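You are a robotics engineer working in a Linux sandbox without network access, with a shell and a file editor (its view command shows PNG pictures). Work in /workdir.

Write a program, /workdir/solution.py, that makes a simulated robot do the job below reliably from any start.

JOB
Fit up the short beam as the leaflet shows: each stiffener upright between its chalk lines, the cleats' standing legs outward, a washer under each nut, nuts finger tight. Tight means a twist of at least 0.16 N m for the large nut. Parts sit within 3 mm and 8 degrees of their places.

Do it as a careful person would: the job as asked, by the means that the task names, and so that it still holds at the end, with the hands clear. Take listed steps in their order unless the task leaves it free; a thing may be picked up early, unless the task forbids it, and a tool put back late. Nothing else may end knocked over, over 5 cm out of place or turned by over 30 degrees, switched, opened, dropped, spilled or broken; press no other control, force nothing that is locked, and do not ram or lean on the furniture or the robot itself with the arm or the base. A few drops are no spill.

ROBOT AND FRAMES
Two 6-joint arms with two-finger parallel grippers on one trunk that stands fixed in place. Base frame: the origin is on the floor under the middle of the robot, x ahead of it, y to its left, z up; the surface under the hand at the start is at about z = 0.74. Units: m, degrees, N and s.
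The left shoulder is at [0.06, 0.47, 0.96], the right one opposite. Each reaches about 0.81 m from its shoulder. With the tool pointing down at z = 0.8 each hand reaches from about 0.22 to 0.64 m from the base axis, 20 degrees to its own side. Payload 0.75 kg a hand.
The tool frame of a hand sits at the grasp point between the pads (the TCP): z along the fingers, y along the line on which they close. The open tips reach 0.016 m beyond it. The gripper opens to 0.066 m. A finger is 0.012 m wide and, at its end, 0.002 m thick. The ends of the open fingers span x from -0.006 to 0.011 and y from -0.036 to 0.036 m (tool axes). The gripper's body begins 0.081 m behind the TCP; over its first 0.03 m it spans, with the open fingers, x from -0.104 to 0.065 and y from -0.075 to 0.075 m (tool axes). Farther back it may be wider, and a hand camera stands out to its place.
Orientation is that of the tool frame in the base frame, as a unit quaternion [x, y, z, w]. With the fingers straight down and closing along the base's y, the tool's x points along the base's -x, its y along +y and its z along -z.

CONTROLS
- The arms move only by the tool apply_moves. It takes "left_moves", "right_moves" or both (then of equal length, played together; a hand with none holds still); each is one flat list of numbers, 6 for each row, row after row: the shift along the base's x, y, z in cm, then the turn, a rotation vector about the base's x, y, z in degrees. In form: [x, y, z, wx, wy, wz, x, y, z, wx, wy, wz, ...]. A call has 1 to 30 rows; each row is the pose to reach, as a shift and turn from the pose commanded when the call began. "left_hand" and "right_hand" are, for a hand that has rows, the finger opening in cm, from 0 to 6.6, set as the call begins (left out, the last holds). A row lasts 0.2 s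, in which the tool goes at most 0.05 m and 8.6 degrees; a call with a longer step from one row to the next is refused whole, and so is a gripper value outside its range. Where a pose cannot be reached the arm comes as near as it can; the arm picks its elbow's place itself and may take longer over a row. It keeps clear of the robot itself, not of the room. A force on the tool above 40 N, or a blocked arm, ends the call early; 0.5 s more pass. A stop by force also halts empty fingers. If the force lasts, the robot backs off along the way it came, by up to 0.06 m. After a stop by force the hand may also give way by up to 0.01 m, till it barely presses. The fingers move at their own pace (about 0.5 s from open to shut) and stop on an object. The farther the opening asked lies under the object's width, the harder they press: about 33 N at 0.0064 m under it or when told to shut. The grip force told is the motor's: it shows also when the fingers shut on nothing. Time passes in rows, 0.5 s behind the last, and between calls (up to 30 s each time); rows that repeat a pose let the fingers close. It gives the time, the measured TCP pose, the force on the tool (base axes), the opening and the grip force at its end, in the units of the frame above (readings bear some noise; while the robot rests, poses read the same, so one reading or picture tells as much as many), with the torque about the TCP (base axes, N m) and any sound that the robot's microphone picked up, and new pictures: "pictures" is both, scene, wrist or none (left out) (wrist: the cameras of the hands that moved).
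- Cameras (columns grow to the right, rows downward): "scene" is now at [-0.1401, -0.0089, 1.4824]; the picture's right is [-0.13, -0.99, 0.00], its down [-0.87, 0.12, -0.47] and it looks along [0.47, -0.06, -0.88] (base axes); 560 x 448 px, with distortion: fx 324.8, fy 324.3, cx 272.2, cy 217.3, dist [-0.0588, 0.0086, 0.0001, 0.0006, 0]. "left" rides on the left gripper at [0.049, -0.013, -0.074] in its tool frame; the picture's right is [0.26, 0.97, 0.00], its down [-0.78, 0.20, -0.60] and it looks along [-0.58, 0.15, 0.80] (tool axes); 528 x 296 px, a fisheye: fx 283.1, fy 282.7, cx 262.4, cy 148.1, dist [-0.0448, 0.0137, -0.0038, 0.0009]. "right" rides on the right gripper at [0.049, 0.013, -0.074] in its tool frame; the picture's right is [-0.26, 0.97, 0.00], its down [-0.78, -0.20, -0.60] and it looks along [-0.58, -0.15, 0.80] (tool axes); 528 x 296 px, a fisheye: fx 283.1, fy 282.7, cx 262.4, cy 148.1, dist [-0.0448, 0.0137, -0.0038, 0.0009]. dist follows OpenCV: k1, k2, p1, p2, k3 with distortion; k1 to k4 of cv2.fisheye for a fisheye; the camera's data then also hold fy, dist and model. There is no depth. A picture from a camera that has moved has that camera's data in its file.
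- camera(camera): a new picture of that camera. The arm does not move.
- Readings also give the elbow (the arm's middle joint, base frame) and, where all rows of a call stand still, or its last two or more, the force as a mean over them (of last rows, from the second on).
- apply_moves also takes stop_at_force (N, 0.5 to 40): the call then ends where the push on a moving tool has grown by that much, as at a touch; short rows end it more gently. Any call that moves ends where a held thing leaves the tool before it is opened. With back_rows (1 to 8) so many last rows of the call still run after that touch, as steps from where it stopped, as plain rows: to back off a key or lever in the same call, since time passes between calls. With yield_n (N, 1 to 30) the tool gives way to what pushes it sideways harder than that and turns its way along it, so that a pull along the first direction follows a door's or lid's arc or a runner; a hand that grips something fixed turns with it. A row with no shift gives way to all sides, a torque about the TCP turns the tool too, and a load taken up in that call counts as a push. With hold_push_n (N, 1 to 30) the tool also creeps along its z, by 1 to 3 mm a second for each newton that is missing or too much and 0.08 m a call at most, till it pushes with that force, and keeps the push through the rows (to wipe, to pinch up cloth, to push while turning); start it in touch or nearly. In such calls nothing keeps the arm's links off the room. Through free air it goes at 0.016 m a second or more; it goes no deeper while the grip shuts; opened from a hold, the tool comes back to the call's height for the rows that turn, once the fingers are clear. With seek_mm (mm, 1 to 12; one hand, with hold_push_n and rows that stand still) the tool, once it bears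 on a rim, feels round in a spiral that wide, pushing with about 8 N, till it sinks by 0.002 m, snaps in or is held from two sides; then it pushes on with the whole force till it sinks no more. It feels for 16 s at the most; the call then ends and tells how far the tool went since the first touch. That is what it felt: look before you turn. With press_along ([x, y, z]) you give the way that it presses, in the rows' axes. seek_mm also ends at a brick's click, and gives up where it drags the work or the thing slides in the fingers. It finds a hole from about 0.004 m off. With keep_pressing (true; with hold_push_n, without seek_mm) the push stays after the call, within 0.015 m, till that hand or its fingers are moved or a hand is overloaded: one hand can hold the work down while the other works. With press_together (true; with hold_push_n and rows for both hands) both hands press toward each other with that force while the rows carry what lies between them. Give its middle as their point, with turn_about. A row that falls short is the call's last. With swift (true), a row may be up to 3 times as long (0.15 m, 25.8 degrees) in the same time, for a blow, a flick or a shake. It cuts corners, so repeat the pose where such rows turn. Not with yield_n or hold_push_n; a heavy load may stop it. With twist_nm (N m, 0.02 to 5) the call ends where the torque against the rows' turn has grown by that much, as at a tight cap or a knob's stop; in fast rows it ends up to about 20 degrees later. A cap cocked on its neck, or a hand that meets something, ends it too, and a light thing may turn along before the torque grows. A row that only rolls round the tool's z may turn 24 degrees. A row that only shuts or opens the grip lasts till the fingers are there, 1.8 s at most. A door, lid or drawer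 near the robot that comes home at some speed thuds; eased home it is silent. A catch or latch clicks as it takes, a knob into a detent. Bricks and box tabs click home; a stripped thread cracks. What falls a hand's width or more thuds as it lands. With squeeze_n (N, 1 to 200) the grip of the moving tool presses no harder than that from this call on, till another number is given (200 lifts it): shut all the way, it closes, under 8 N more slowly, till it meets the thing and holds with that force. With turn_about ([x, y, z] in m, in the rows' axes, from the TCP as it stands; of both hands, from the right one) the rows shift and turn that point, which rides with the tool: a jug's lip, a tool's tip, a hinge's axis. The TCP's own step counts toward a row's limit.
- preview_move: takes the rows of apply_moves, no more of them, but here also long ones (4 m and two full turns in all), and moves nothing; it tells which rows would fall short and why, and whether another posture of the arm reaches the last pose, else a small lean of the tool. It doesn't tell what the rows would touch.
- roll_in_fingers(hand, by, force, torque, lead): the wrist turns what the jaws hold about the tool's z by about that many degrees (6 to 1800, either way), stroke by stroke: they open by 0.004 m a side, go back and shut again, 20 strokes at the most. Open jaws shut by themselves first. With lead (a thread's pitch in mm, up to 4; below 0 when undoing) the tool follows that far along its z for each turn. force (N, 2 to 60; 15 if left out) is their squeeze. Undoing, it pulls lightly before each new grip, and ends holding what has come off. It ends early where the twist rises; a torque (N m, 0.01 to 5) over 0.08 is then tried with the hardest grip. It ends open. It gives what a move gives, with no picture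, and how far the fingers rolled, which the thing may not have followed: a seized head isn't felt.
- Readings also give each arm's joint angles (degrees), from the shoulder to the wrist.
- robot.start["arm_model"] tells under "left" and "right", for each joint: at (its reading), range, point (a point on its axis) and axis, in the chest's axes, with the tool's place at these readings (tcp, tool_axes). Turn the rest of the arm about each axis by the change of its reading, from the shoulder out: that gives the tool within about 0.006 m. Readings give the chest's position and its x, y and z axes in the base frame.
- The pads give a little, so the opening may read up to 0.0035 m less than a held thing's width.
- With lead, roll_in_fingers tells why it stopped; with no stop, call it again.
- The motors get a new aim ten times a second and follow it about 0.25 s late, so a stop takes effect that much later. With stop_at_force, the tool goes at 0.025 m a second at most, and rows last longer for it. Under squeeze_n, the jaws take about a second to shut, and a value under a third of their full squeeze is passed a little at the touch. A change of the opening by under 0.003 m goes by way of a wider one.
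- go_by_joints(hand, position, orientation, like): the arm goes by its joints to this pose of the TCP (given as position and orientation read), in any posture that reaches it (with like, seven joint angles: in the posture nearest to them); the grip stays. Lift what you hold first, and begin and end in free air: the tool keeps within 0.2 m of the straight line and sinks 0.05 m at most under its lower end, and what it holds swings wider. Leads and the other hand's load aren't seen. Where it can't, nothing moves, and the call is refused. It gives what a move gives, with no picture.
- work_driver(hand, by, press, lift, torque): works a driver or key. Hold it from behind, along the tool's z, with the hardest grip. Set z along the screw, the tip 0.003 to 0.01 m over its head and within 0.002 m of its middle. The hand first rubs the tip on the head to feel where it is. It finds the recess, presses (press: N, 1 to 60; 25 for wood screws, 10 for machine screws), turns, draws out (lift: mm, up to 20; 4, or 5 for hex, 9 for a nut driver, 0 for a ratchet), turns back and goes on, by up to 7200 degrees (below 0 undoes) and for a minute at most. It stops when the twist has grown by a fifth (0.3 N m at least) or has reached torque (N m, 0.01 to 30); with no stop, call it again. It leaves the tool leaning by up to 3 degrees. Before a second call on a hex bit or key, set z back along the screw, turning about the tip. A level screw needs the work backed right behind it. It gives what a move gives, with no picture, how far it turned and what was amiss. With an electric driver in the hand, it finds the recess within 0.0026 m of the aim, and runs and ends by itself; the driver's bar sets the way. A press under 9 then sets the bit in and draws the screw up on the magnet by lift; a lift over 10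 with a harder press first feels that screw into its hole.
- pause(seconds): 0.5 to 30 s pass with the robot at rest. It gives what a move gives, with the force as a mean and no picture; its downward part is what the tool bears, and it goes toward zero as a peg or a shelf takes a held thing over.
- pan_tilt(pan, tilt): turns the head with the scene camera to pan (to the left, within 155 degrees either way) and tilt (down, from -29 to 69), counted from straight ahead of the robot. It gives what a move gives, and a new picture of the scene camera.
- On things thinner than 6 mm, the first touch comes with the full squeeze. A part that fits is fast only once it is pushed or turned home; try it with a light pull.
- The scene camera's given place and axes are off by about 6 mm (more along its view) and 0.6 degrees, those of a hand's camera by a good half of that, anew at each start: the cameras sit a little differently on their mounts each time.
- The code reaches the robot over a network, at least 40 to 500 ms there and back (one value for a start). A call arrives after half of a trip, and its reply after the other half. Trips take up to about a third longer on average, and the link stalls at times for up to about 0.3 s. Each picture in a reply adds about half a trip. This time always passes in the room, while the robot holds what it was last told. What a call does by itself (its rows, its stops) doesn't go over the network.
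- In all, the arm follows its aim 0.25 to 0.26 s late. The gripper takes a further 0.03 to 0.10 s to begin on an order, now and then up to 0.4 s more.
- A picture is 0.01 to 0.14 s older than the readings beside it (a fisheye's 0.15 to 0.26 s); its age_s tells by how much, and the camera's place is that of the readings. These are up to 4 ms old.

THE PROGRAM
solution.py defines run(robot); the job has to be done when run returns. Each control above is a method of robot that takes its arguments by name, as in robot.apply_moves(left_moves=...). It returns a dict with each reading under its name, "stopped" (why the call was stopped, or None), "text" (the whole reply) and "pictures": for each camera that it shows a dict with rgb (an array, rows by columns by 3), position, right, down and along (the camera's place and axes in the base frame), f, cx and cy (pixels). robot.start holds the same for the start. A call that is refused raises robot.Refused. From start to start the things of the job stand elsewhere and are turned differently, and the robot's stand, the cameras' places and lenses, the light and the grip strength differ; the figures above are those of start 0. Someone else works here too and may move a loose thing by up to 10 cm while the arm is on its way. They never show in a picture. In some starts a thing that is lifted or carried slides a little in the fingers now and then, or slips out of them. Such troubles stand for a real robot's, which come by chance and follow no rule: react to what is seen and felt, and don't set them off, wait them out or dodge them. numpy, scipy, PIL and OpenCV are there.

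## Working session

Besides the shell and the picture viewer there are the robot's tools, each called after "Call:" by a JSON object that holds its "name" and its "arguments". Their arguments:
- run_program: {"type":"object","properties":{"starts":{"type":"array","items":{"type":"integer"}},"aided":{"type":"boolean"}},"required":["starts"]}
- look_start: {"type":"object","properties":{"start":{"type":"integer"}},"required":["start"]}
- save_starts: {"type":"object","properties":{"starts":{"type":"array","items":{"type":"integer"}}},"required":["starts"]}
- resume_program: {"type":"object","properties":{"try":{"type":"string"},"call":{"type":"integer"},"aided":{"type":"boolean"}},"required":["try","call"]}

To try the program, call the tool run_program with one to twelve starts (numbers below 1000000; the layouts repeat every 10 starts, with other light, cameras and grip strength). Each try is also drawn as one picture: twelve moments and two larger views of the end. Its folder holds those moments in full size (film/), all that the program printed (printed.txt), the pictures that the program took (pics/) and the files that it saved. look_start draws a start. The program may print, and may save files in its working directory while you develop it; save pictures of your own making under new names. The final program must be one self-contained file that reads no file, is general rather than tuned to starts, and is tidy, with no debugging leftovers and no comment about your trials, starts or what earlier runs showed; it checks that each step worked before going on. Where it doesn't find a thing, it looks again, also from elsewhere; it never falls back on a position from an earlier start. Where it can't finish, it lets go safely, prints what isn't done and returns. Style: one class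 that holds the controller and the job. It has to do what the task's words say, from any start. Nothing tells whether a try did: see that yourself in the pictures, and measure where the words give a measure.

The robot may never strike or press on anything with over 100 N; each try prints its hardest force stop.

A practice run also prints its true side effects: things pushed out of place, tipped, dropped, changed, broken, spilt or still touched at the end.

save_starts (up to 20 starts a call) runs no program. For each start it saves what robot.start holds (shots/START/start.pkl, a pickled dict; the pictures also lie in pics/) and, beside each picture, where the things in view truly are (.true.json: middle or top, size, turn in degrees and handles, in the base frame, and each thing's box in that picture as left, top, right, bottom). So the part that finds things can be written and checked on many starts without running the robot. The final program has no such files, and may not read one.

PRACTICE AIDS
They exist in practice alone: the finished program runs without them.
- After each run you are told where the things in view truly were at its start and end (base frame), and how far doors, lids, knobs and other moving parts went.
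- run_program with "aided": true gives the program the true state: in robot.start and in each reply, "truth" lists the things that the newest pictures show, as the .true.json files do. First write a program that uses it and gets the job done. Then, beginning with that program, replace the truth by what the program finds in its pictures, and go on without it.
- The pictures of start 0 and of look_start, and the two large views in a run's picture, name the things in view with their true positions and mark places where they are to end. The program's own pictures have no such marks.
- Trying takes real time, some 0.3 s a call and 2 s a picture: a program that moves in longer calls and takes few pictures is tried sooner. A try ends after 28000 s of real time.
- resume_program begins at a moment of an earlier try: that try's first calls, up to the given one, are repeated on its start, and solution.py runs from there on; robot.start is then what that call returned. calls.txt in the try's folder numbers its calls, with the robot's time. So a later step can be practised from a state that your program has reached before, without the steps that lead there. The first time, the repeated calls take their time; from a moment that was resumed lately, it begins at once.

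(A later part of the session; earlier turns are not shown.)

Call:
{"name": "run_program", "arguments": {"starts": [200,201,202,203,204,205,206,207,208,209,210,211], "aided": true}}

```text
start 200: the program ran to its end; ended at 212 s after 89 calls; force stops 0; side effects: none; picture: runs/023_start200/film.png
truly, at the start (base frame, m): stiffener plate middle [0.3, 0.295, 0.762], turned -90.0 degrees; end cleat middle [0.418, 0.22, 0.765], turned -128.0 degrees; stiffener plate middle [0.3, -0.395, 0.762], turned -90.0 degrees; end cleat middle [0.492, -0.298, 0.765], turned 25.0 degrees; thick washer middle [0.27, 0.136, 0.758], turned -90.0 degrees; thick washer middle [0.27, 0.082, 0.758], turned -90.0 degrees; thick washer middle [0.27, 0.028, 0.758], turned -90.0 degrees; thick washer middle [0.27, -0.026, 0.758], turned -90.0 degrees; large nut middle [0.35, -0.04, 0.746], turned -119.0 degrees; large nut middle [0.26, -0.122, 0.746], turned -15.0 degrees; large nut middle [0.374, -0.26, 0.746], turned 1.0 degrees; large nut middle [0.236, -0.258, 0.746], turned 17.0 degrees; beam leaflet middle [0.674, 0.011, 0.873], turned -76.0 degrees
truly, at the end (base frame, m): stiffener plate middle [0.219, 0.299, 0.744], turned -101.0 degrees; end cleat middle [0.302, 0.267, 0.744], turned 1.0 degrees; stiffener plate middle [0.443, -0.163, 0.828], turned -175.0 degrees; end cleat middle [0.441, -0.33, 0.765], turned 24.0 degrees; thick washer middle [0.27, 0.136, 0.758], turned -90.0 degrees; thick washer middle [0.27, 0.082, 0.758], turned -90.0 degrees; thick washer middle [0.27, 0.028, 0.758], turned -90.0 degrees; thick washer middle [0.27, -0.026, 0.758], turned -90.0 degrees; large nut middle [0.35, -0.04, 0.746], turned -119.0 degrees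; large nut middle [0.26, -0.122, 0.746], turned -15.0 degrees; large nut middle [0.374, -0.26, 0.746], turned 1.0 degrees; large nut middle [0.236, -0.258, 0.746], turned 17.0 degrees

start 201: the program ran to its end; ended at 257 s after 100 calls; force stops 0; side effects: none; picture: runs/023_start201/film.png
truly, at the start (base frame, m): stiffener plate middle [0.35, 0.345, 0.762], turned -90.0 degrees; end cleat middle [0.452, 0.301, 0.765], turned 29.0 degrees; stiffener plate middle [0.35, -0.345, 0.762], turned -90.0 degrees; end cleat middle [0.535, -0.289, 0.765], turned 69.0 degrees; thick washer middle [0.32, 0.186, 0.758], turned -90.0 degrees; thick washer middle [0.32, 0.132, 0.758], turned -90.0 degrees; thick washer middle [0.32, 0.078, 0.758], turned -90.0 degrees; thick washer middle [0.32, 0.024, 0.758], turned -90.0 degrees; large nut middle [0.364, -0.045, 0.746], turned 138.0 degrees; large nut middle [0.437, -0.223, 0.746], turned 18.0 degrees; large nut middle [0.379, -0.2, 0.746], turned 13.0 degrees; large nut middle [0.433, -0.307, 0.746], turned 30.0 degrees
truly, at the end (base frame, m): stiffener plate middle [0.339, 0.278, 0.757], turned -44.0 degrees; end cleat middle [0.586, 0.401, 0.744], turned -150.0 degrees; stiffener plate middle [0.496, -0.047, 0.814], turned -162.0 degrees; end cleat middle [0.495, -0.162, 0.82], turned -90.0 degrees; thick washer middle [0.32, 0.186, 0.758], turned -90.0 degrees; thick washer middle [0.32, 0.132, 0.758], turned -90.0 degrees; thick washer middle [0.32, 0.078, 0.758], turned -90.0 degrees; thick washer middle [0.32, 0.024, 0.758], turned -90.0 degrees; large nut middle [0.364, -0.045, 0.746], turned 138.0 degrees; large nut middle [0.437, -0.223, 0.746], turned 18.0 degrees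; large nut middle [0.379, -0.2, 0.746], turned 13.0 degrees; large nut middle [0.433, -0.307, 0.746], turned 30.0 degrees

start 202: the program ran to its end; ended at 241 s after 98 calls; force stops 0; side effects: none; picture: runs/023_start202/film.png
truly, at the start (base frame, m): stiffener plate middle [0.35, 0.345, 0.762], turned -90.0 degrees; end cleat middle [0.498, 0.371, 0.765], turned -33.0 degrees; stiffener plate middle [0.35, -0.345, 0.762], turned -90.0 degrees; end cleat middle [0.535, -0.323, 0.765], turned 140.0 degrees; thick washer middle [0.32, 0.186, 0.758], turned -90.0 degrees; thick washer middle [0.32, 0.132, 0.758], turned -90.0 degrees; thick washer middle [0.32, 0.078, 0.758], turned -90.0 degrees; thick washer middle [0.32, 0.024, 0.758], turned -90.0 degrees; large nut middle [0.368, -0.045, 0.746], turned 85.0 degrees; large nut middle [0.292, -0.077, 0.746], turned 35.0 degrees; large nut middle [0.388, -0.178, 0.746], turned 31.0 degrees; large nut middle [0.315, -0.186, 0.746], turned 89.0 degrees
truly, at the end (base frame, m): stiffener plate middle [0.384, 0.306, 0.744], turned -90.0 degrees; end cleat middle [0.487, 0.266, 0.765], turned -13.0 degrees; stiffener plate middle [0.411, -0.294, 0.759], turned -106.0 degrees; end cleat middle [0.49, -0.264, 0.777], turned -110.0 degrees; thick washer middle [0.32, 0.186, 0.758], turned -90.0 degrees; thick washer middle [0.32, 0.132, 0.758], turned -90.0 degrees; thick washer middle [0.32, 0.078, 0.758], turned -90.0 degrees; thick washer middle [0.32, 0.024, 0.758], turned -90.0 degrees; large nut middle [0.368, -0.045, 0.746], turned 85.0 degrees; large nut middle [0.292, -0.077, 0.746], turned 35.0 degrees; large nut middle [0.388, -0.178, 0.746], turned 31.0 degrees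; large nut middle [0.315, -0.186, 0.746], turned 89.0 degrees

start 203: the program ran to its end; ended at 229 s after 81 calls; force stops 0; side effects: none; picture: runs/023_start203/film.png
truly, at the start (base frame, m): stiffener plate middle [0.3, 0.295, 0.762], turned -90.0 degrees; end cleat middle [0.449, 0.306, 0.765], turned -14.0 degrees; stiffener plate middle [0.3, -0.395, 0.762], turned -90.0 degrees; end cleat middle [0.408, -0.35, 0.765], turned -76.0 degrees; thick washer middle [0.27, 0.136, 0.758], turned -90.0 degrees; thick washer middle [0.27, 0.082, 0.758], turned -90.0 degrees; thick washer middle [0.27, 0.028, 0.758], turned -90.0 degrees; thick washer middle [0.27, -0.026, 0.758], turned -90.0 degrees; large nut middle [0.308, -0.089, 0.746], turned -19.0 degrees; large nut middle [0.267, -0.15, 0.746], turned -5.0 degrees; large nut middle [0.352, -0.259, 0.746], turned 3.0 degrees; large nut middle [0.266, -0.24, 0.746], turned 26.0 degrees; beam leaflet middle [0.665, -0.001, 0.873], turned -89.0 degrees
truly, at the end (base frame, m): stiffener plate middle [0.462, 0.218, 0.744], turned 22.0 degrees; end cleat middle [0.511, 0.244, 0.785], turned -65.0 degrees; stiffener plate middle [0.436, -0.115, 0.799], turned -137.0 degrees; end cleat middle [0.406, -0.349, 0.765], turned -75.0 degrees; thick washer middle [0.27, 0.136, 0.758], turned -90.0 degrees; thick washer middle [0.27, 0.082, 0.758], turned -90.0 degrees; thick washer middle [0.27, 0.028, 0.758], turned -90.0 degrees; thick washer middle [0.27, -0.026, 0.758], turned -90.0 degrees; large nut middle [0.308, -0.089, 0.746], turned -19.0 degrees; large nut middle [0.267, -0.15, 0.746], turned -5.0 degrees; large nut middle [0.352, -0.259, 0.746], turned 3.0 degrees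; large nut middle [0.266, -0.24, 0.746], turned 26.0 degrees

start 204: the program ran to its end; ended at 237 s after 90 calls; force stops 0; side effects: none; picture: runs/023_start204/film.png
truly, at the start (base frame, m): stiffener plate middle [0.4, 0.345, 0.762], turned -90.0 degrees; end cleat middle [0.637, 0.306, 0.765], turned -43.0 degrees; stiffener plate middle [0.4, -0.345, 0.762], turned -90.0 degrees; end cleat middle [0.605, -0.297, 0.765], turned 125.0 degrees; thick washer middle [0.37, 0.186, 0.758], turned -90.0 degrees; thick washer middle [0.37, 0.132, 0.758], turned -90.0 degrees; thick washer middle [0.37, 0.078, 0.758], turned -90.0 degrees; thick washer middle [0.37, 0.024, 0.758], turned -90.0 degrees; large nut middle [0.447, 0.019, 0.746], turned -14.0 degrees; large nut middle [0.359, -0.055, 0.746], turned 44.0 degrees; large nut middle [0.437, -0.167, 0.746], turned 52.0 degrees; large nut middle [0.47, -0.298, 0.746], turned 29.0 degrees
truly, at the end (base frame, m): stiffener plate middle [0.545, 0.045, 0.814], turned 0.0 degrees; end cleat middle [0.553, 0.39, 0.765], turned -167.0 degrees; stiffener plate middle [0.545, -0.044, 0.814], turned -180.0 degrees; end cleat middle [0.585, -0.349, 0.765], turned 155.0 degrees; thick washer middle [0.37, 0.186, 0.758], turned -90.0 degrees; thick washer middle [0.37, 0.132, 0.758], turned -90.0 degrees; thick washer middle [0.37, 0.078, 0.758], turned -90.0 degrees; thick washer middle [0.37, 0.024, 0.758], turned -90.0 degrees; large nut middle [0.447, 0.019, 0.746], turned -14.0 degrees; large nut middle [0.359, -0.055, 0.746], turned 44.0 degrees; large nut middle [0.437, -0.167, 0.746], turned 52.0 degrees; large nut middle [0.47, -0.298, 0.746], turned 29.0 degrees

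start 205: the program ran to its end; ended at 283 s after 114 calls; force stops 0; side effects: none; picture: runs/023_start205/film.png
truly, at the start (base frame, m): stiffener plate middle [0.3, 0.295, 0.762], turned -90.0 degrees; end cleat middle [0.568, 0.253, 0.765], turned -166.0 degrees; stiffener plate middle [0.3, -0.395, 0.762], turned -90.0 degrees; end cleat middle [0.415, -0.321, 0.765], turned 19.0 degrees; thick washer middle [0.27, 0.136, 0.758], turned -90.0 degrees; thick washer middle [0.27, 0.082, 0.758], turned -90.0 degrees; thick washer middle [0.27, 0.028, 0.758], turned -90.0 degrees; thick washer middle [0.27, -0.026, 0.758], turned -90.0 degrees; large nut middle [0.324, -0.02, 0.746], turned 15.0 degrees; large nut middle [0.345, -0.222, 0.746], turned 42.0 degrees; large nut middle [0.219, -0.161, 0.746], turned 24.0 degrees; large nut middle [0.224, -0.222, 0.746], turned 33.0 degrees; beam leaflet middle [0.663, -0.114, 0.873], turned -92.0 degrees
truly, at the end (base frame, m): stiffener plate middle [0.445, -0.004, 0.814], turned 0.0 degrees; end cleat middle [0.476, 0.321, 0.744], turned -142.0 degrees; stiffener plate middle [0.446, -0.094, 0.814], turned 180.0 degrees; end cleat middle [0.451, -0.323, 0.777], turned -57.0 degrees; thick washer middle [0.27, 0.136, 0.758], turned -90.0 degrees; thick washer middle [0.27, 0.082, 0.758], turned -90.0 degrees; thick washer middle [0.27, 0.028, 0.758], turned -90.0 degrees; thick washer middle [0.27, -0.026, 0.758], turned -90.0 degrees; large nut middle [0.324, -0.02, 0.746], turned 15.0 degrees; large nut middle [0.345, -0.222, 0.746], turned 42.0 degrees; large nut middle [0.219, -0.161, 0.746], turned 24.0 degrees; large nut middle [0.224, -0.222, 0.746], turned 33.0 degrees

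start 206: the program ran to its end; ended at 326 s after 138 calls; force stops 0; side effects: none; picture: runs/023_start206/film.png
truly, at the start (base frame, m): stiffener plate middle [0.45, 0.245, 0.762], turned -90.0 degrees; end cleat middle [0.667, 0.215, 0.765], turned -101.0 degrees; stiffener plate middle [0.45, -0.445, 0.762], turned -90.0 degrees; end cleat middle [0.601, -0.422, 0.765], turned -73.0 degrees; thick washer middle [0.42, 0.086, 0.758], turned -90.0 degrees; thick washer middle [0.42, 0.032, 0.758], turned -90.0 degrees; thick washer middle [0.42, -0.022, 0.758], turned -90.0 degrees; thick washer middle [0.42, -0.076, 0.758], turned -90.0 degrees; large nut middle [0.381, -0.146, 0.746], turned -72.0 degrees; large nut middle [0.37, -0.203, 0.746], turned 27.0 degrees; large nut middle [0.436, -0.243, 0.746], turned 1.0 degrees; large nut middle [0.504, -0.333, 0.746], turned 15.0 degrees
truly, at the end (base frame, m): stiffener plate middle [0.595, -0.055, 0.814], turned -180.0 degrees; end cleat middle [0.555, 0.338, 0.765], turned 177.0 degrees; stiffener plate middle [0.596, -0.145, 0.814], turned -180.0 degrees; end cleat middle [0.589, -0.463, 0.765], turned -57.0 degrees; thick washer middle [0.42, 0.086, 0.758], turned -90.0 degrees; thick washer middle [0.42, 0.032, 0.758], turned -90.0 degrees; thick washer middle [0.42, -0.022, 0.758], turned -90.0 degrees; thick washer middle [0.42, -0.076, 0.758], turned -90.0 degrees; large nut middle [0.381, -0.146, 0.746], turned -72.0 degrees; large nut middle [0.37, -0.203, 0.746], turned 27.0 degrees; large nut middle [0.436, -0.243, 0.746], turned 1.0 degrees; large nut middle [0.504, -0.333, 0.746], turned 15.0 degrees

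start 207: the program ran to its end; ended at 324 s after 121 calls; force stops 0; side effects: none; picture: runs/023_start207/film.png
truly, at the start (base frame, m): stiffener plate middle [0.45, 0.295, 0.762], turned -90.0 degrees; end cleat middle [0.706, 0.299, 0.765], turned 25.0 degrees; stiffener plate middle [0.45, -0.395, 0.762], turned -90.0 degrees; end cleat middle [0.699, -0.393, 0.765], turned 112.0 degrees; thick washer middle [0.42, 0.136, 0.758], turned -90.0 degrees; thick washer middle [0.42, 0.082, 0.758], turned -90.0 degrees; thick washer middle [0.42, 0.028, 0.758], turned -90.0 degrees; thick washer middle [0.42, -0.026, 0.758], turned -90.0 degrees; large nut middle [0.474, -0.004, 0.746], turned 156.0 degrees; large nut middle [0.377, -0.107, 0.746], turned 18.0 degrees; large nut middle [0.503, -0.078, 0.747], turned 44.0 degrees; large nut middle [0.539, -0.298, 0.746], turned 44.0 degrees
truly, at the end (base frame, m): stiffener plate middle [0.595, -0.005, 0.814], turned 180.0 degrees; end cleat middle [0.54, 0.402, 0.765], turned 40.0 degrees; stiffener plate middle [0.595, -0.095, 0.814], turned -180.0 degrees; end cleat middle [0.599, -0.394, 0.765], turned 125.0 degrees; thick washer middle [0.42, 0.136, 0.758], turned -90.0 degrees; thick washer middle [0.42, 0.082, 0.758], turned -90.0 degrees; thick washer middle [0.42, 0.028, 0.758], turned -90.0 degrees; thick washer middle [0.42, -0.026, 0.758], turned -90.0 degrees; large nut middle [0.474, -0.004, 0.746], turned 156.0 degrees; large nut middle [0.377, -0.107, 0.746], turned 18.0 degrees; large nut middle [0.503, -0.078, 0.747], turned 44.0 degrees; large nut middle [0.539, -0.298, 0.746], turned 44.0 degrees

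start 208: the program ran to its end; ended at 514 s after 210 calls; force stops 0; side effects: none; picture: runs/023_start208/film.png
truly, at the start (base frame, m): stiffener plate middle [0.45, 0.345, 0.762], turned -90.0 degrees; end cleat middle [0.62, 0.324, 0.765], turned -178.0 degrees; stiffener plate middle [0.45, -0.345, 0.762], turned -90.0 degrees; end cleat middle [0.602, -0.367, 0.765], turned -100.0 degrees; thick washer middle [0.42, 0.186, 0.758], turned -90.0 degrees; thick washer middle [0.42, 0.132, 0.758], turned -90.0 degrees; thick washer middle [0.42, 0.078, 0.758], turned -90.0 degrees; thick washer middle [0.42, 0.024, 0.758], turned -90.0 degrees; large nut middle [0.461, -0.12, 0.746], turned 8.0 degrees; large nut middle [0.498, -0.01, 0.746], turned 49.0 degrees; large nut middle [0.469, -0.2, 0.746], turned 37.0 degrees; large nut middle [0.499, -0.276, 0.746], turned 164.0 degrees
truly, at the end (base frame, m): stiffener plate middle [0.594, 0.046, 0.814], turned 0.0 degrees; end cleat middle [0.596, 0.162, 0.82], turned 90.0 degrees; stiffener plate middle [0.595, -0.045, 0.814], turned -180.0 degrees; end cleat middle [0.596, -0.162, 0.82], turned -90.0 degrees; thick washer middle [0.651, -0.179, 0.803], turned -164.0 degrees; large nut middle [0.393, -0.054, 0.746], turned 0.0 degrees; large nut middle [0.498, -0.01, 0.746], turned 49.0 degrees; large nut middle [0.469, -0.199, 0.746], turned 38.0 degrees; large nut middle [0.541, -0.364, 0.746], turned 161.0 degrees

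start 209: the program ran to its end; ended at 539 s after 218 calls; force stops 0; side effects: none; picture: runs/023_start209/film.png
truly, at the start (base frame, m): stiffener plate middle [0.35, 0.395, 0.762], turned -90.0 degrees; end cleat middle [0.627, 0.36, 0.765], turned 97.0 degrees; stiffener plate middle [0.35, -0.295, 0.762], turned -90.0 degrees; end cleat middle [0.459, -0.188, 0.765], turned 5.0 degrees; thick washer middle [0.32, 0.236, 0.758], turned -90.0 degrees; thick washer middle [0.32, 0.182, 0.758], turned -90.0 degrees; thick washer middle [0.32, 0.128, 0.758], turned -90.0 degrees; thick washer middle [0.32, 0.074, 0.758], turned -90.0 degrees; large nut middle [0.344, 0.014, 0.746], turned 169.0 degrees; large nut middle [0.381, 0.081, 0.746], turned 11.0 degrees; large nut middle [0.374, -0.167, 0.746], turned 6.0 degrees; large nut middle [0.27, -0.122, 0.746], turned 82.0 degrees; beam leaflet middle [0.74, 0.06, 0.873], turned -77.0 degrees
truly, at the end (base frame, m): stiffener plate middle [0.496, 0.097, 0.814], turned 0.0 degrees; end cleat middle [0.495, 0.213, 0.82], turned 90.0 degrees; stiffener plate middle [0.495, 0.006, 0.814], turned 180.0 degrees; end cleat middle [0.495, -0.113, 0.82], turned -90.0 degrees; thick washer middle [0.48, 0.228, 0.803], turned -22.0 degrees; thick washer middle [0.398, 0.186, 0.742], turned -15.0 degrees; thick washer middle [0.456, 0.05, 0.797], turned 124.0 degrees; thick washer middle [0.388, 0.009, 0.742], turned 73.0 degrees; large nut middle [0.436, 0.144, 0.807], turned -137.0 degrees; large nut middle [0.441, 0.123, 0.802], turned 52.0 degrees; large nut middle [0.493, -0.107, 0.808], turned 160.0 degrees; large nut middle [0.271, -0.123, 0.746], turned 82.0 degrees

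start 210: the program ran to its end; ended at 552 s after 232 calls; force stops 0; side effects: none; picture: runs/023_start210/film.png
truly, at the start (base frame, m): stiffener plate middle [0.3, 0.295, 0.762], turned -90.0 degrees; end cleat middle [0.418, 0.22, 0.765], turned -128.0 degrees; stiffener plate middle [0.3, -0.395, 0.762], turned -90.0 degrees; end cleat middle [0.492, -0.298, 0.765], turned 25.0 degrees; thick washer middle [0.27, 0.136, 0.758], turned -90.0 degrees; thick washer middle [0.27, 0.082, 0.758], turned -90.0 degrees; thick washer middle [0.27, 0.028, 0.758], turned -90.0 degrees; thick washer middle [0.27, -0.026, 0.758], turned -90.0 degrees; large nut middle [0.35, -0.04, 0.746], turned -119.0 degrees; large nut middle [0.26, -0.122, 0.746], turned -15.0 degrees; large nut middle [0.374, -0.26, 0.746], turned 1.0 degrees; large nut middle [0.236, -0.258, 0.746], turned 17.0 degrees; beam leaflet middle [0.674, 0.011, 0.873], turned -76.0 degrees
truly, at the end (base frame, m): stiffener plate middle [0.445, -0.006, 0.814], turned 0.0 degrees; end cleat middle [0.445, 0.111, 0.82], turned 90.0 degrees; stiffener plate middle [0.445, -0.095, 0.814], turned 180.0 degrees; end cleat middle [0.446, -0.213, 0.82], turned -90.0 degrees; thick washer middle [0.234, 0.125, 0.742], turned -84.0 degrees; thick washer middle [0.43, 0.053, 0.797], turned 163.0 degrees; thick washer middle [0.396, -0.129, 0.797], turned 80.0 degrees; thick washer middle [0.43, -0.122, 0.797], turned -27.0 degrees; large nut middle [0.431, 0.015, 0.802], turned -55.0 degrees; large nut middle [0.41, -0.075, 0.802], turned 57.0 degrees; large nut middle [0.45, -0.207, 0.808], turned 135.0 degrees; large nut middle [0.329, -0.314, 0.752], turned 37.0 degrees

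start 211: the program ran to its end; ended at 520 s after 219 calls; force stops 0; side effects: none; picture: runs/023_start211/film.png
truly, at the start (base frame, m): stiffener plate middle [0.35, 0.345, 0.762], turned -90.0 degrees; end cleat middle [0.452, 0.301, 0.765], turned 29.0 degrees; stiffener plate middle [0.35, -0.345, 0.762], turned -90.0 degrees; end cleat middle [0.535, -0.289, 0.765], turned 69.0 degrees; thick washer middle [0.32, 0.186, 0.758], turned -90.0 degrees; thick washer middle [0.32, 0.132, 0.758], turned -90.0 degrees; thick washer middle [0.32, 0.078, 0.758], turned -90.0 degrees; thick washer middle [0.32, 0.024, 0.758], turned -90.0 degrees; large nut middle [0.364, -0.045, 0.746], turned 138.0 degrees; large nut middle [0.437, -0.223, 0.746], turned 18.0 degrees; large nut middle [0.379, -0.2, 0.746], turned 13.0 degrees; large nut middle [0.433, -0.307, 0.746], turned 30.0 degrees
truly, at the end (base frame, m): stiffener plate middle [0.494, 0.046, 0.814], turned 0.0 degrees; end cleat middle [0.496, 0.163, 0.82], turned 90.0 degrees; stiffener plate middle [0.495, -0.046, 0.814], turned 180.0 degrees; end cleat middle [0.496, -0.162, 0.82], turned -90.0 degrees; thick washer middle [0.283, 0.08, 0.742], turned -156.0 degrees; thick washer middle [0.286, 0.164, 0.742], turned 126.0 degrees; thick washer middle [0.372, 0.027, 0.742], turned -109.0 degrees; thick washer middle [0.311, -0.04, 0.742], turned 16.0 degrees; large nut middle [0.378, -0.034, 0.746], turned 145.0 degrees; large nut middle [0.494, -0.174, 0.808], turned 34.0 degrees; large nut middle [0.269, -0.002, 0.746], turned 59.0 degrees; large nut middle [0.307, -0.211, 0.746], turned 88.0 degrees
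```

```bash
cd /workdir; for r in runs/023_start2*; do echo ${r: -3}; grep -E "DROP|LANDED" $r/dev.txt | sed 's/array//g; s/  */ /g; s/^[0-9]*\/[0-9]*s //; s/), (.*//; s/LANDED [a-z]*/ =>/; s/\.,/,/g; s/DROP //' | paste - - | cut -c1-150; done
```

```text
200
stiffener 2 20 open [-139.6 343.4 52.4] y-90	 => [(([-223, 351, -8.]), -101.0, 90, [0.74, 0.748]
stiffener 15 22 soft [ -30.9 -175. 110.7] y23	 => [(([ -1, -112, 77.]), -175.0, 13, [0.793, 0.864]
cleat 15 26 open [ 34.8 236.6 112.3] y161	 => [(([-141, 318, -7.]), 1.0, 147, [0.703, 0.785]
cleat 6 24 open [ -2.8 -279.7 112.6] y24	 => [(([ -4, -279, 15.]), 24.0, 0, [0.74, 0.79]
201
stiffener 7 20 open [-103.5 308. 109.1] y-80	 => [(([-152, 273, 4.]), -44.0, 90, [0.753, 0.761]
stiffener 20 20 soft [ -1.3 -43.6 99.6] y18	 => [(([ -1, -54, 61.]), -162.0, 0, [0.795, 0.833]
cleat 14 17 open [ -8. 187.7 111.2] y78	 => [(([ 97, 392, -9.]), -150.0, 147, [0.703, 0.785]
cleat 24 28 soft [ -15.5 -194.4 111. ] y-68	 => [(([ -3, -169, 68.]), -90.0, 0, [0.795, 0.845]
202
stiffener 5 20 soft [-142.7 342.8 112.3] y-90	 => [(([-61, 297, -8.]), -84.0, 90, [0.74, 0.748]
stiffener 8 20 open [ -84.2 -292.9 110.6] y75	 => [(([ -76, -299, 8.]), -106.0, 0, [0.74, 0.778]
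cleat 7 24 soft [-33.8 304.6 112.2] y-21	 => [(([ 6, 260, 15.]), -13.0, 0, [0.74, 0.79]
cleat 19 26 soft [ 23.6 -190.3 108.7] y-131	 => [(([ 2, -270, 28.]), -110.0, 90, [0.74, 0.815]
203
stiffener 8 20 soft [-81.4 284.8 108.5] y-75	 => [(([ 18, 269, -7.]), 23.0, 90, [0.74, 0.748]
stiffener 15 18 soft [ -7. -107.9 111. ] y30	 => [(([ -5, -63, 49.]), -137.0, 90, [0.795, 0.803]
cleat 11 22 soft [ 1.4 284.6 109.1] y21	 => [(([ 68, 296, 35.]), -65.0, 90, [0.748, 0.823]
cleat 4 13 open [ -39.1 -300.4 82.3] y-75	 => [(([ -33, -297, 15.]), -75.0, 0, [0.74, 0.79]
204
cleat 20 26 open [ -6.8 389. 108.5] y-166	 => [(([ 9, 389, 14.]), -167.0, 0, [0.74, 0.79]
cleat 11 19 open [ 28.9 -343.8 109.9] y156	 => [(([ 40, -350, 14.]), 155.0, 0, [0.74, 0.79]
205
cleat 13 22 soft [ 64.1 202.9 110.1] y145	 => [(([ 35, 369, -8.]), -142.0, 147, [0.703, 0.785]
cleat 21 23 open [ -0.1 -165.2 111.5] y-83	 => [(([ 9, -275, 25.]), -57.0, 90, [0.74, 0.815]
206
cleat 15 27 soft [-26.8 419.2 110. ] y-156	 => [(([-37, 434, 14.]), 177.0, 0, [0.74, 0.79]
cleat 4 14 soft [ 7.6 -325. 85.4] y-73	 => [(([ -8, -367, 14.]), -57.0, 0, [0.74, 0.79]
207
cleat 4 20 soft [-68.2 460.7 86.1] y50	 => [(([-61, 455, 13.]), 40.0, 0, [0.74, 0.79]
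cleat 8 25 open [ -3.6 -334.8 110.3] y125	 => [(([ 1, -342, 12.]), 125.0, 0, [0.74, 0.79]
208
washer 13 14 open [ 27.3 150.6 115.1] y10	 => [(([ 33, 151, 50.]), -83.0, 0, [0.801, 0.805]
washer 22 22 open [-28. 149.9 92.2] y80	 => [(([-24, 151, 50.]), 5.0, 0, [0.801, 0.805]
washer 13 14 open [ 28.8 -152.4 112.8] y-12	 => [(([ 60, -178, 50.]), -164.0, 180, [0.801, 0.806]
washer 11 15 open [-61.6 -66.8 113.8] y11	 => [(([-28, -67, 44.]), -60.0, 180, [0.795, 0.8]
nut 14 14 open [-204. -51.6 11.6] y-60	 => [(([-198, -53, -7.]), 0.0, 0, [0.74, 0.753]
nut 5 16 open [ -54.8 -364.9 111.7] y-19	 => [(([ -50, -363, -6.]), 161.0, 0, [0.74, 0.753]
nut 2 22 open [-126.4 -198.8 37.8] y-82	 => [(([-122, -198, -6.]), 38.0, 0, [0.74, 0.753]
209
washer 11 14 open [-26.3 152.5 116. ] y-7	 => [(([-11, 177, 53.]), -22.0, 180, [0.801, 0.805]
washer 6 17 open [-162.2 132.2 112.3] y-64	 => [(([-93, 136, -8.]), -15.0, 0, [0.74, 0.744]
washer 12 19 open [-40.8 -28.7 113.3] y24	 => [(([-35, -0, 47.]), 124.0, 180, [0.795, 0.799]
washer 11 17 open [-81.4 -62.4 114.9] y29	 => [(([-103, -41, -8.]), 73.0, 0, [0.74, 0.744]
nut 12 27 open [-56.1 71.2 110.1] y-68	 => [(([-50, 73, 52.]), 52.0, 0, [0.795, 0.808]
nut 21 30 open [-60.2 80.5 110.4] y-27	 => [(([-55, 94, 57.]), -137.0, 90, [0.795, 0.819]
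nut 26 29 open [ 14.3 -155. 111.1] y86	 => [(([ 2, -157, 58.]), 160.0, 0, [0.801, 0.814]
nut 2 27 open [-224.8 -173.3 37.1] y-38	 => [(([-220, -173, -4.]), 82.0, 0, [0.74, 0.753]
210
washer 5 14 open [-174.7 187.4 116.7] y-30	 => [(([-176, 135, 7.]), -90.0, 0, [0.756, 0.76]
washer 13 17 open [-68.8 141.2 112.6] y-15	 => [(([-17, 106, 47.]), 163.0, 0, [0.795, 0.8]
washer 12 17 open [-27.5 -56.2 116.4] y25	 => [(([-51, -76, 47.]), 80.0, 0, [0.795, 0.799]
washer 12 17 open [-70.8 -80.7 113.4] y25	 => [(([-51, -76, 47.]), 80.0, 0, [0.795, 0.799]
nut 12 19 open [-18.7 80.2 110. ] y-61	 => [(([-16, 68, 52.]), -55.0, 0, [0.795, 0.808]
nut 16 35 open [-36.1 -24.4 108.9] y-124	 => [(([-37, -22, 51.]), 57.0, 0, [0.795, 0.808]
nut 25 29 open [ 5. -156.6 110.8] y75	 => [(([ 3, -154, 58.]), 135.0, 0, [0.801, 0.814]
nut 23 36 open [ -98.9 -216.3 109.7] y18	 => [(([-118, -261, 2.]), 37.0, 90, [0.74, 0.764]
211
washer 4 17 open [-176.7 130.8 117.1] y-70	 => [(([-175, 75, 5.]), -90.0, 0, [0.756, 0.76]
washer 6 12 open [-152.6 177.7 111.2] y8	 => [(([-175, 75, 6.]), -90.0, 0, [0.756, 0.76]
washer 3 18 open [-174.2 24.7 87.5] y70	 => [(([-186, -44, -10.]), 16.0, 0, [0.74, 0.744]
washer 8 18 open [-124.2 28.3 114.1] y51	 => [(([-124, 22, -10.]), -109.0, 0, [0.74, 0.744]
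nut 14 18 open [-226. -2.4 110.4] y-1	 => [(([-228, -5, -6.]), 59.0, 0, [0.74, 0.753]
nut 7 25 open [-118.1 -34.8 110.5] y-96	 => [(([-119, -39, -6.]), 145.0, 0, [0.74, 0.753]
nut 10 13 open [ -1. -176.1 111.8] y34	 => [(([ -6, -181, 56.]), 34.0, 0, [0.801, 0.814]
nut 23 34 open [ -35.8 -210.8 110.4] y31	 => [(([ -6, -181, 56.]), 34.0, 0, [0.801, 0.814]
```

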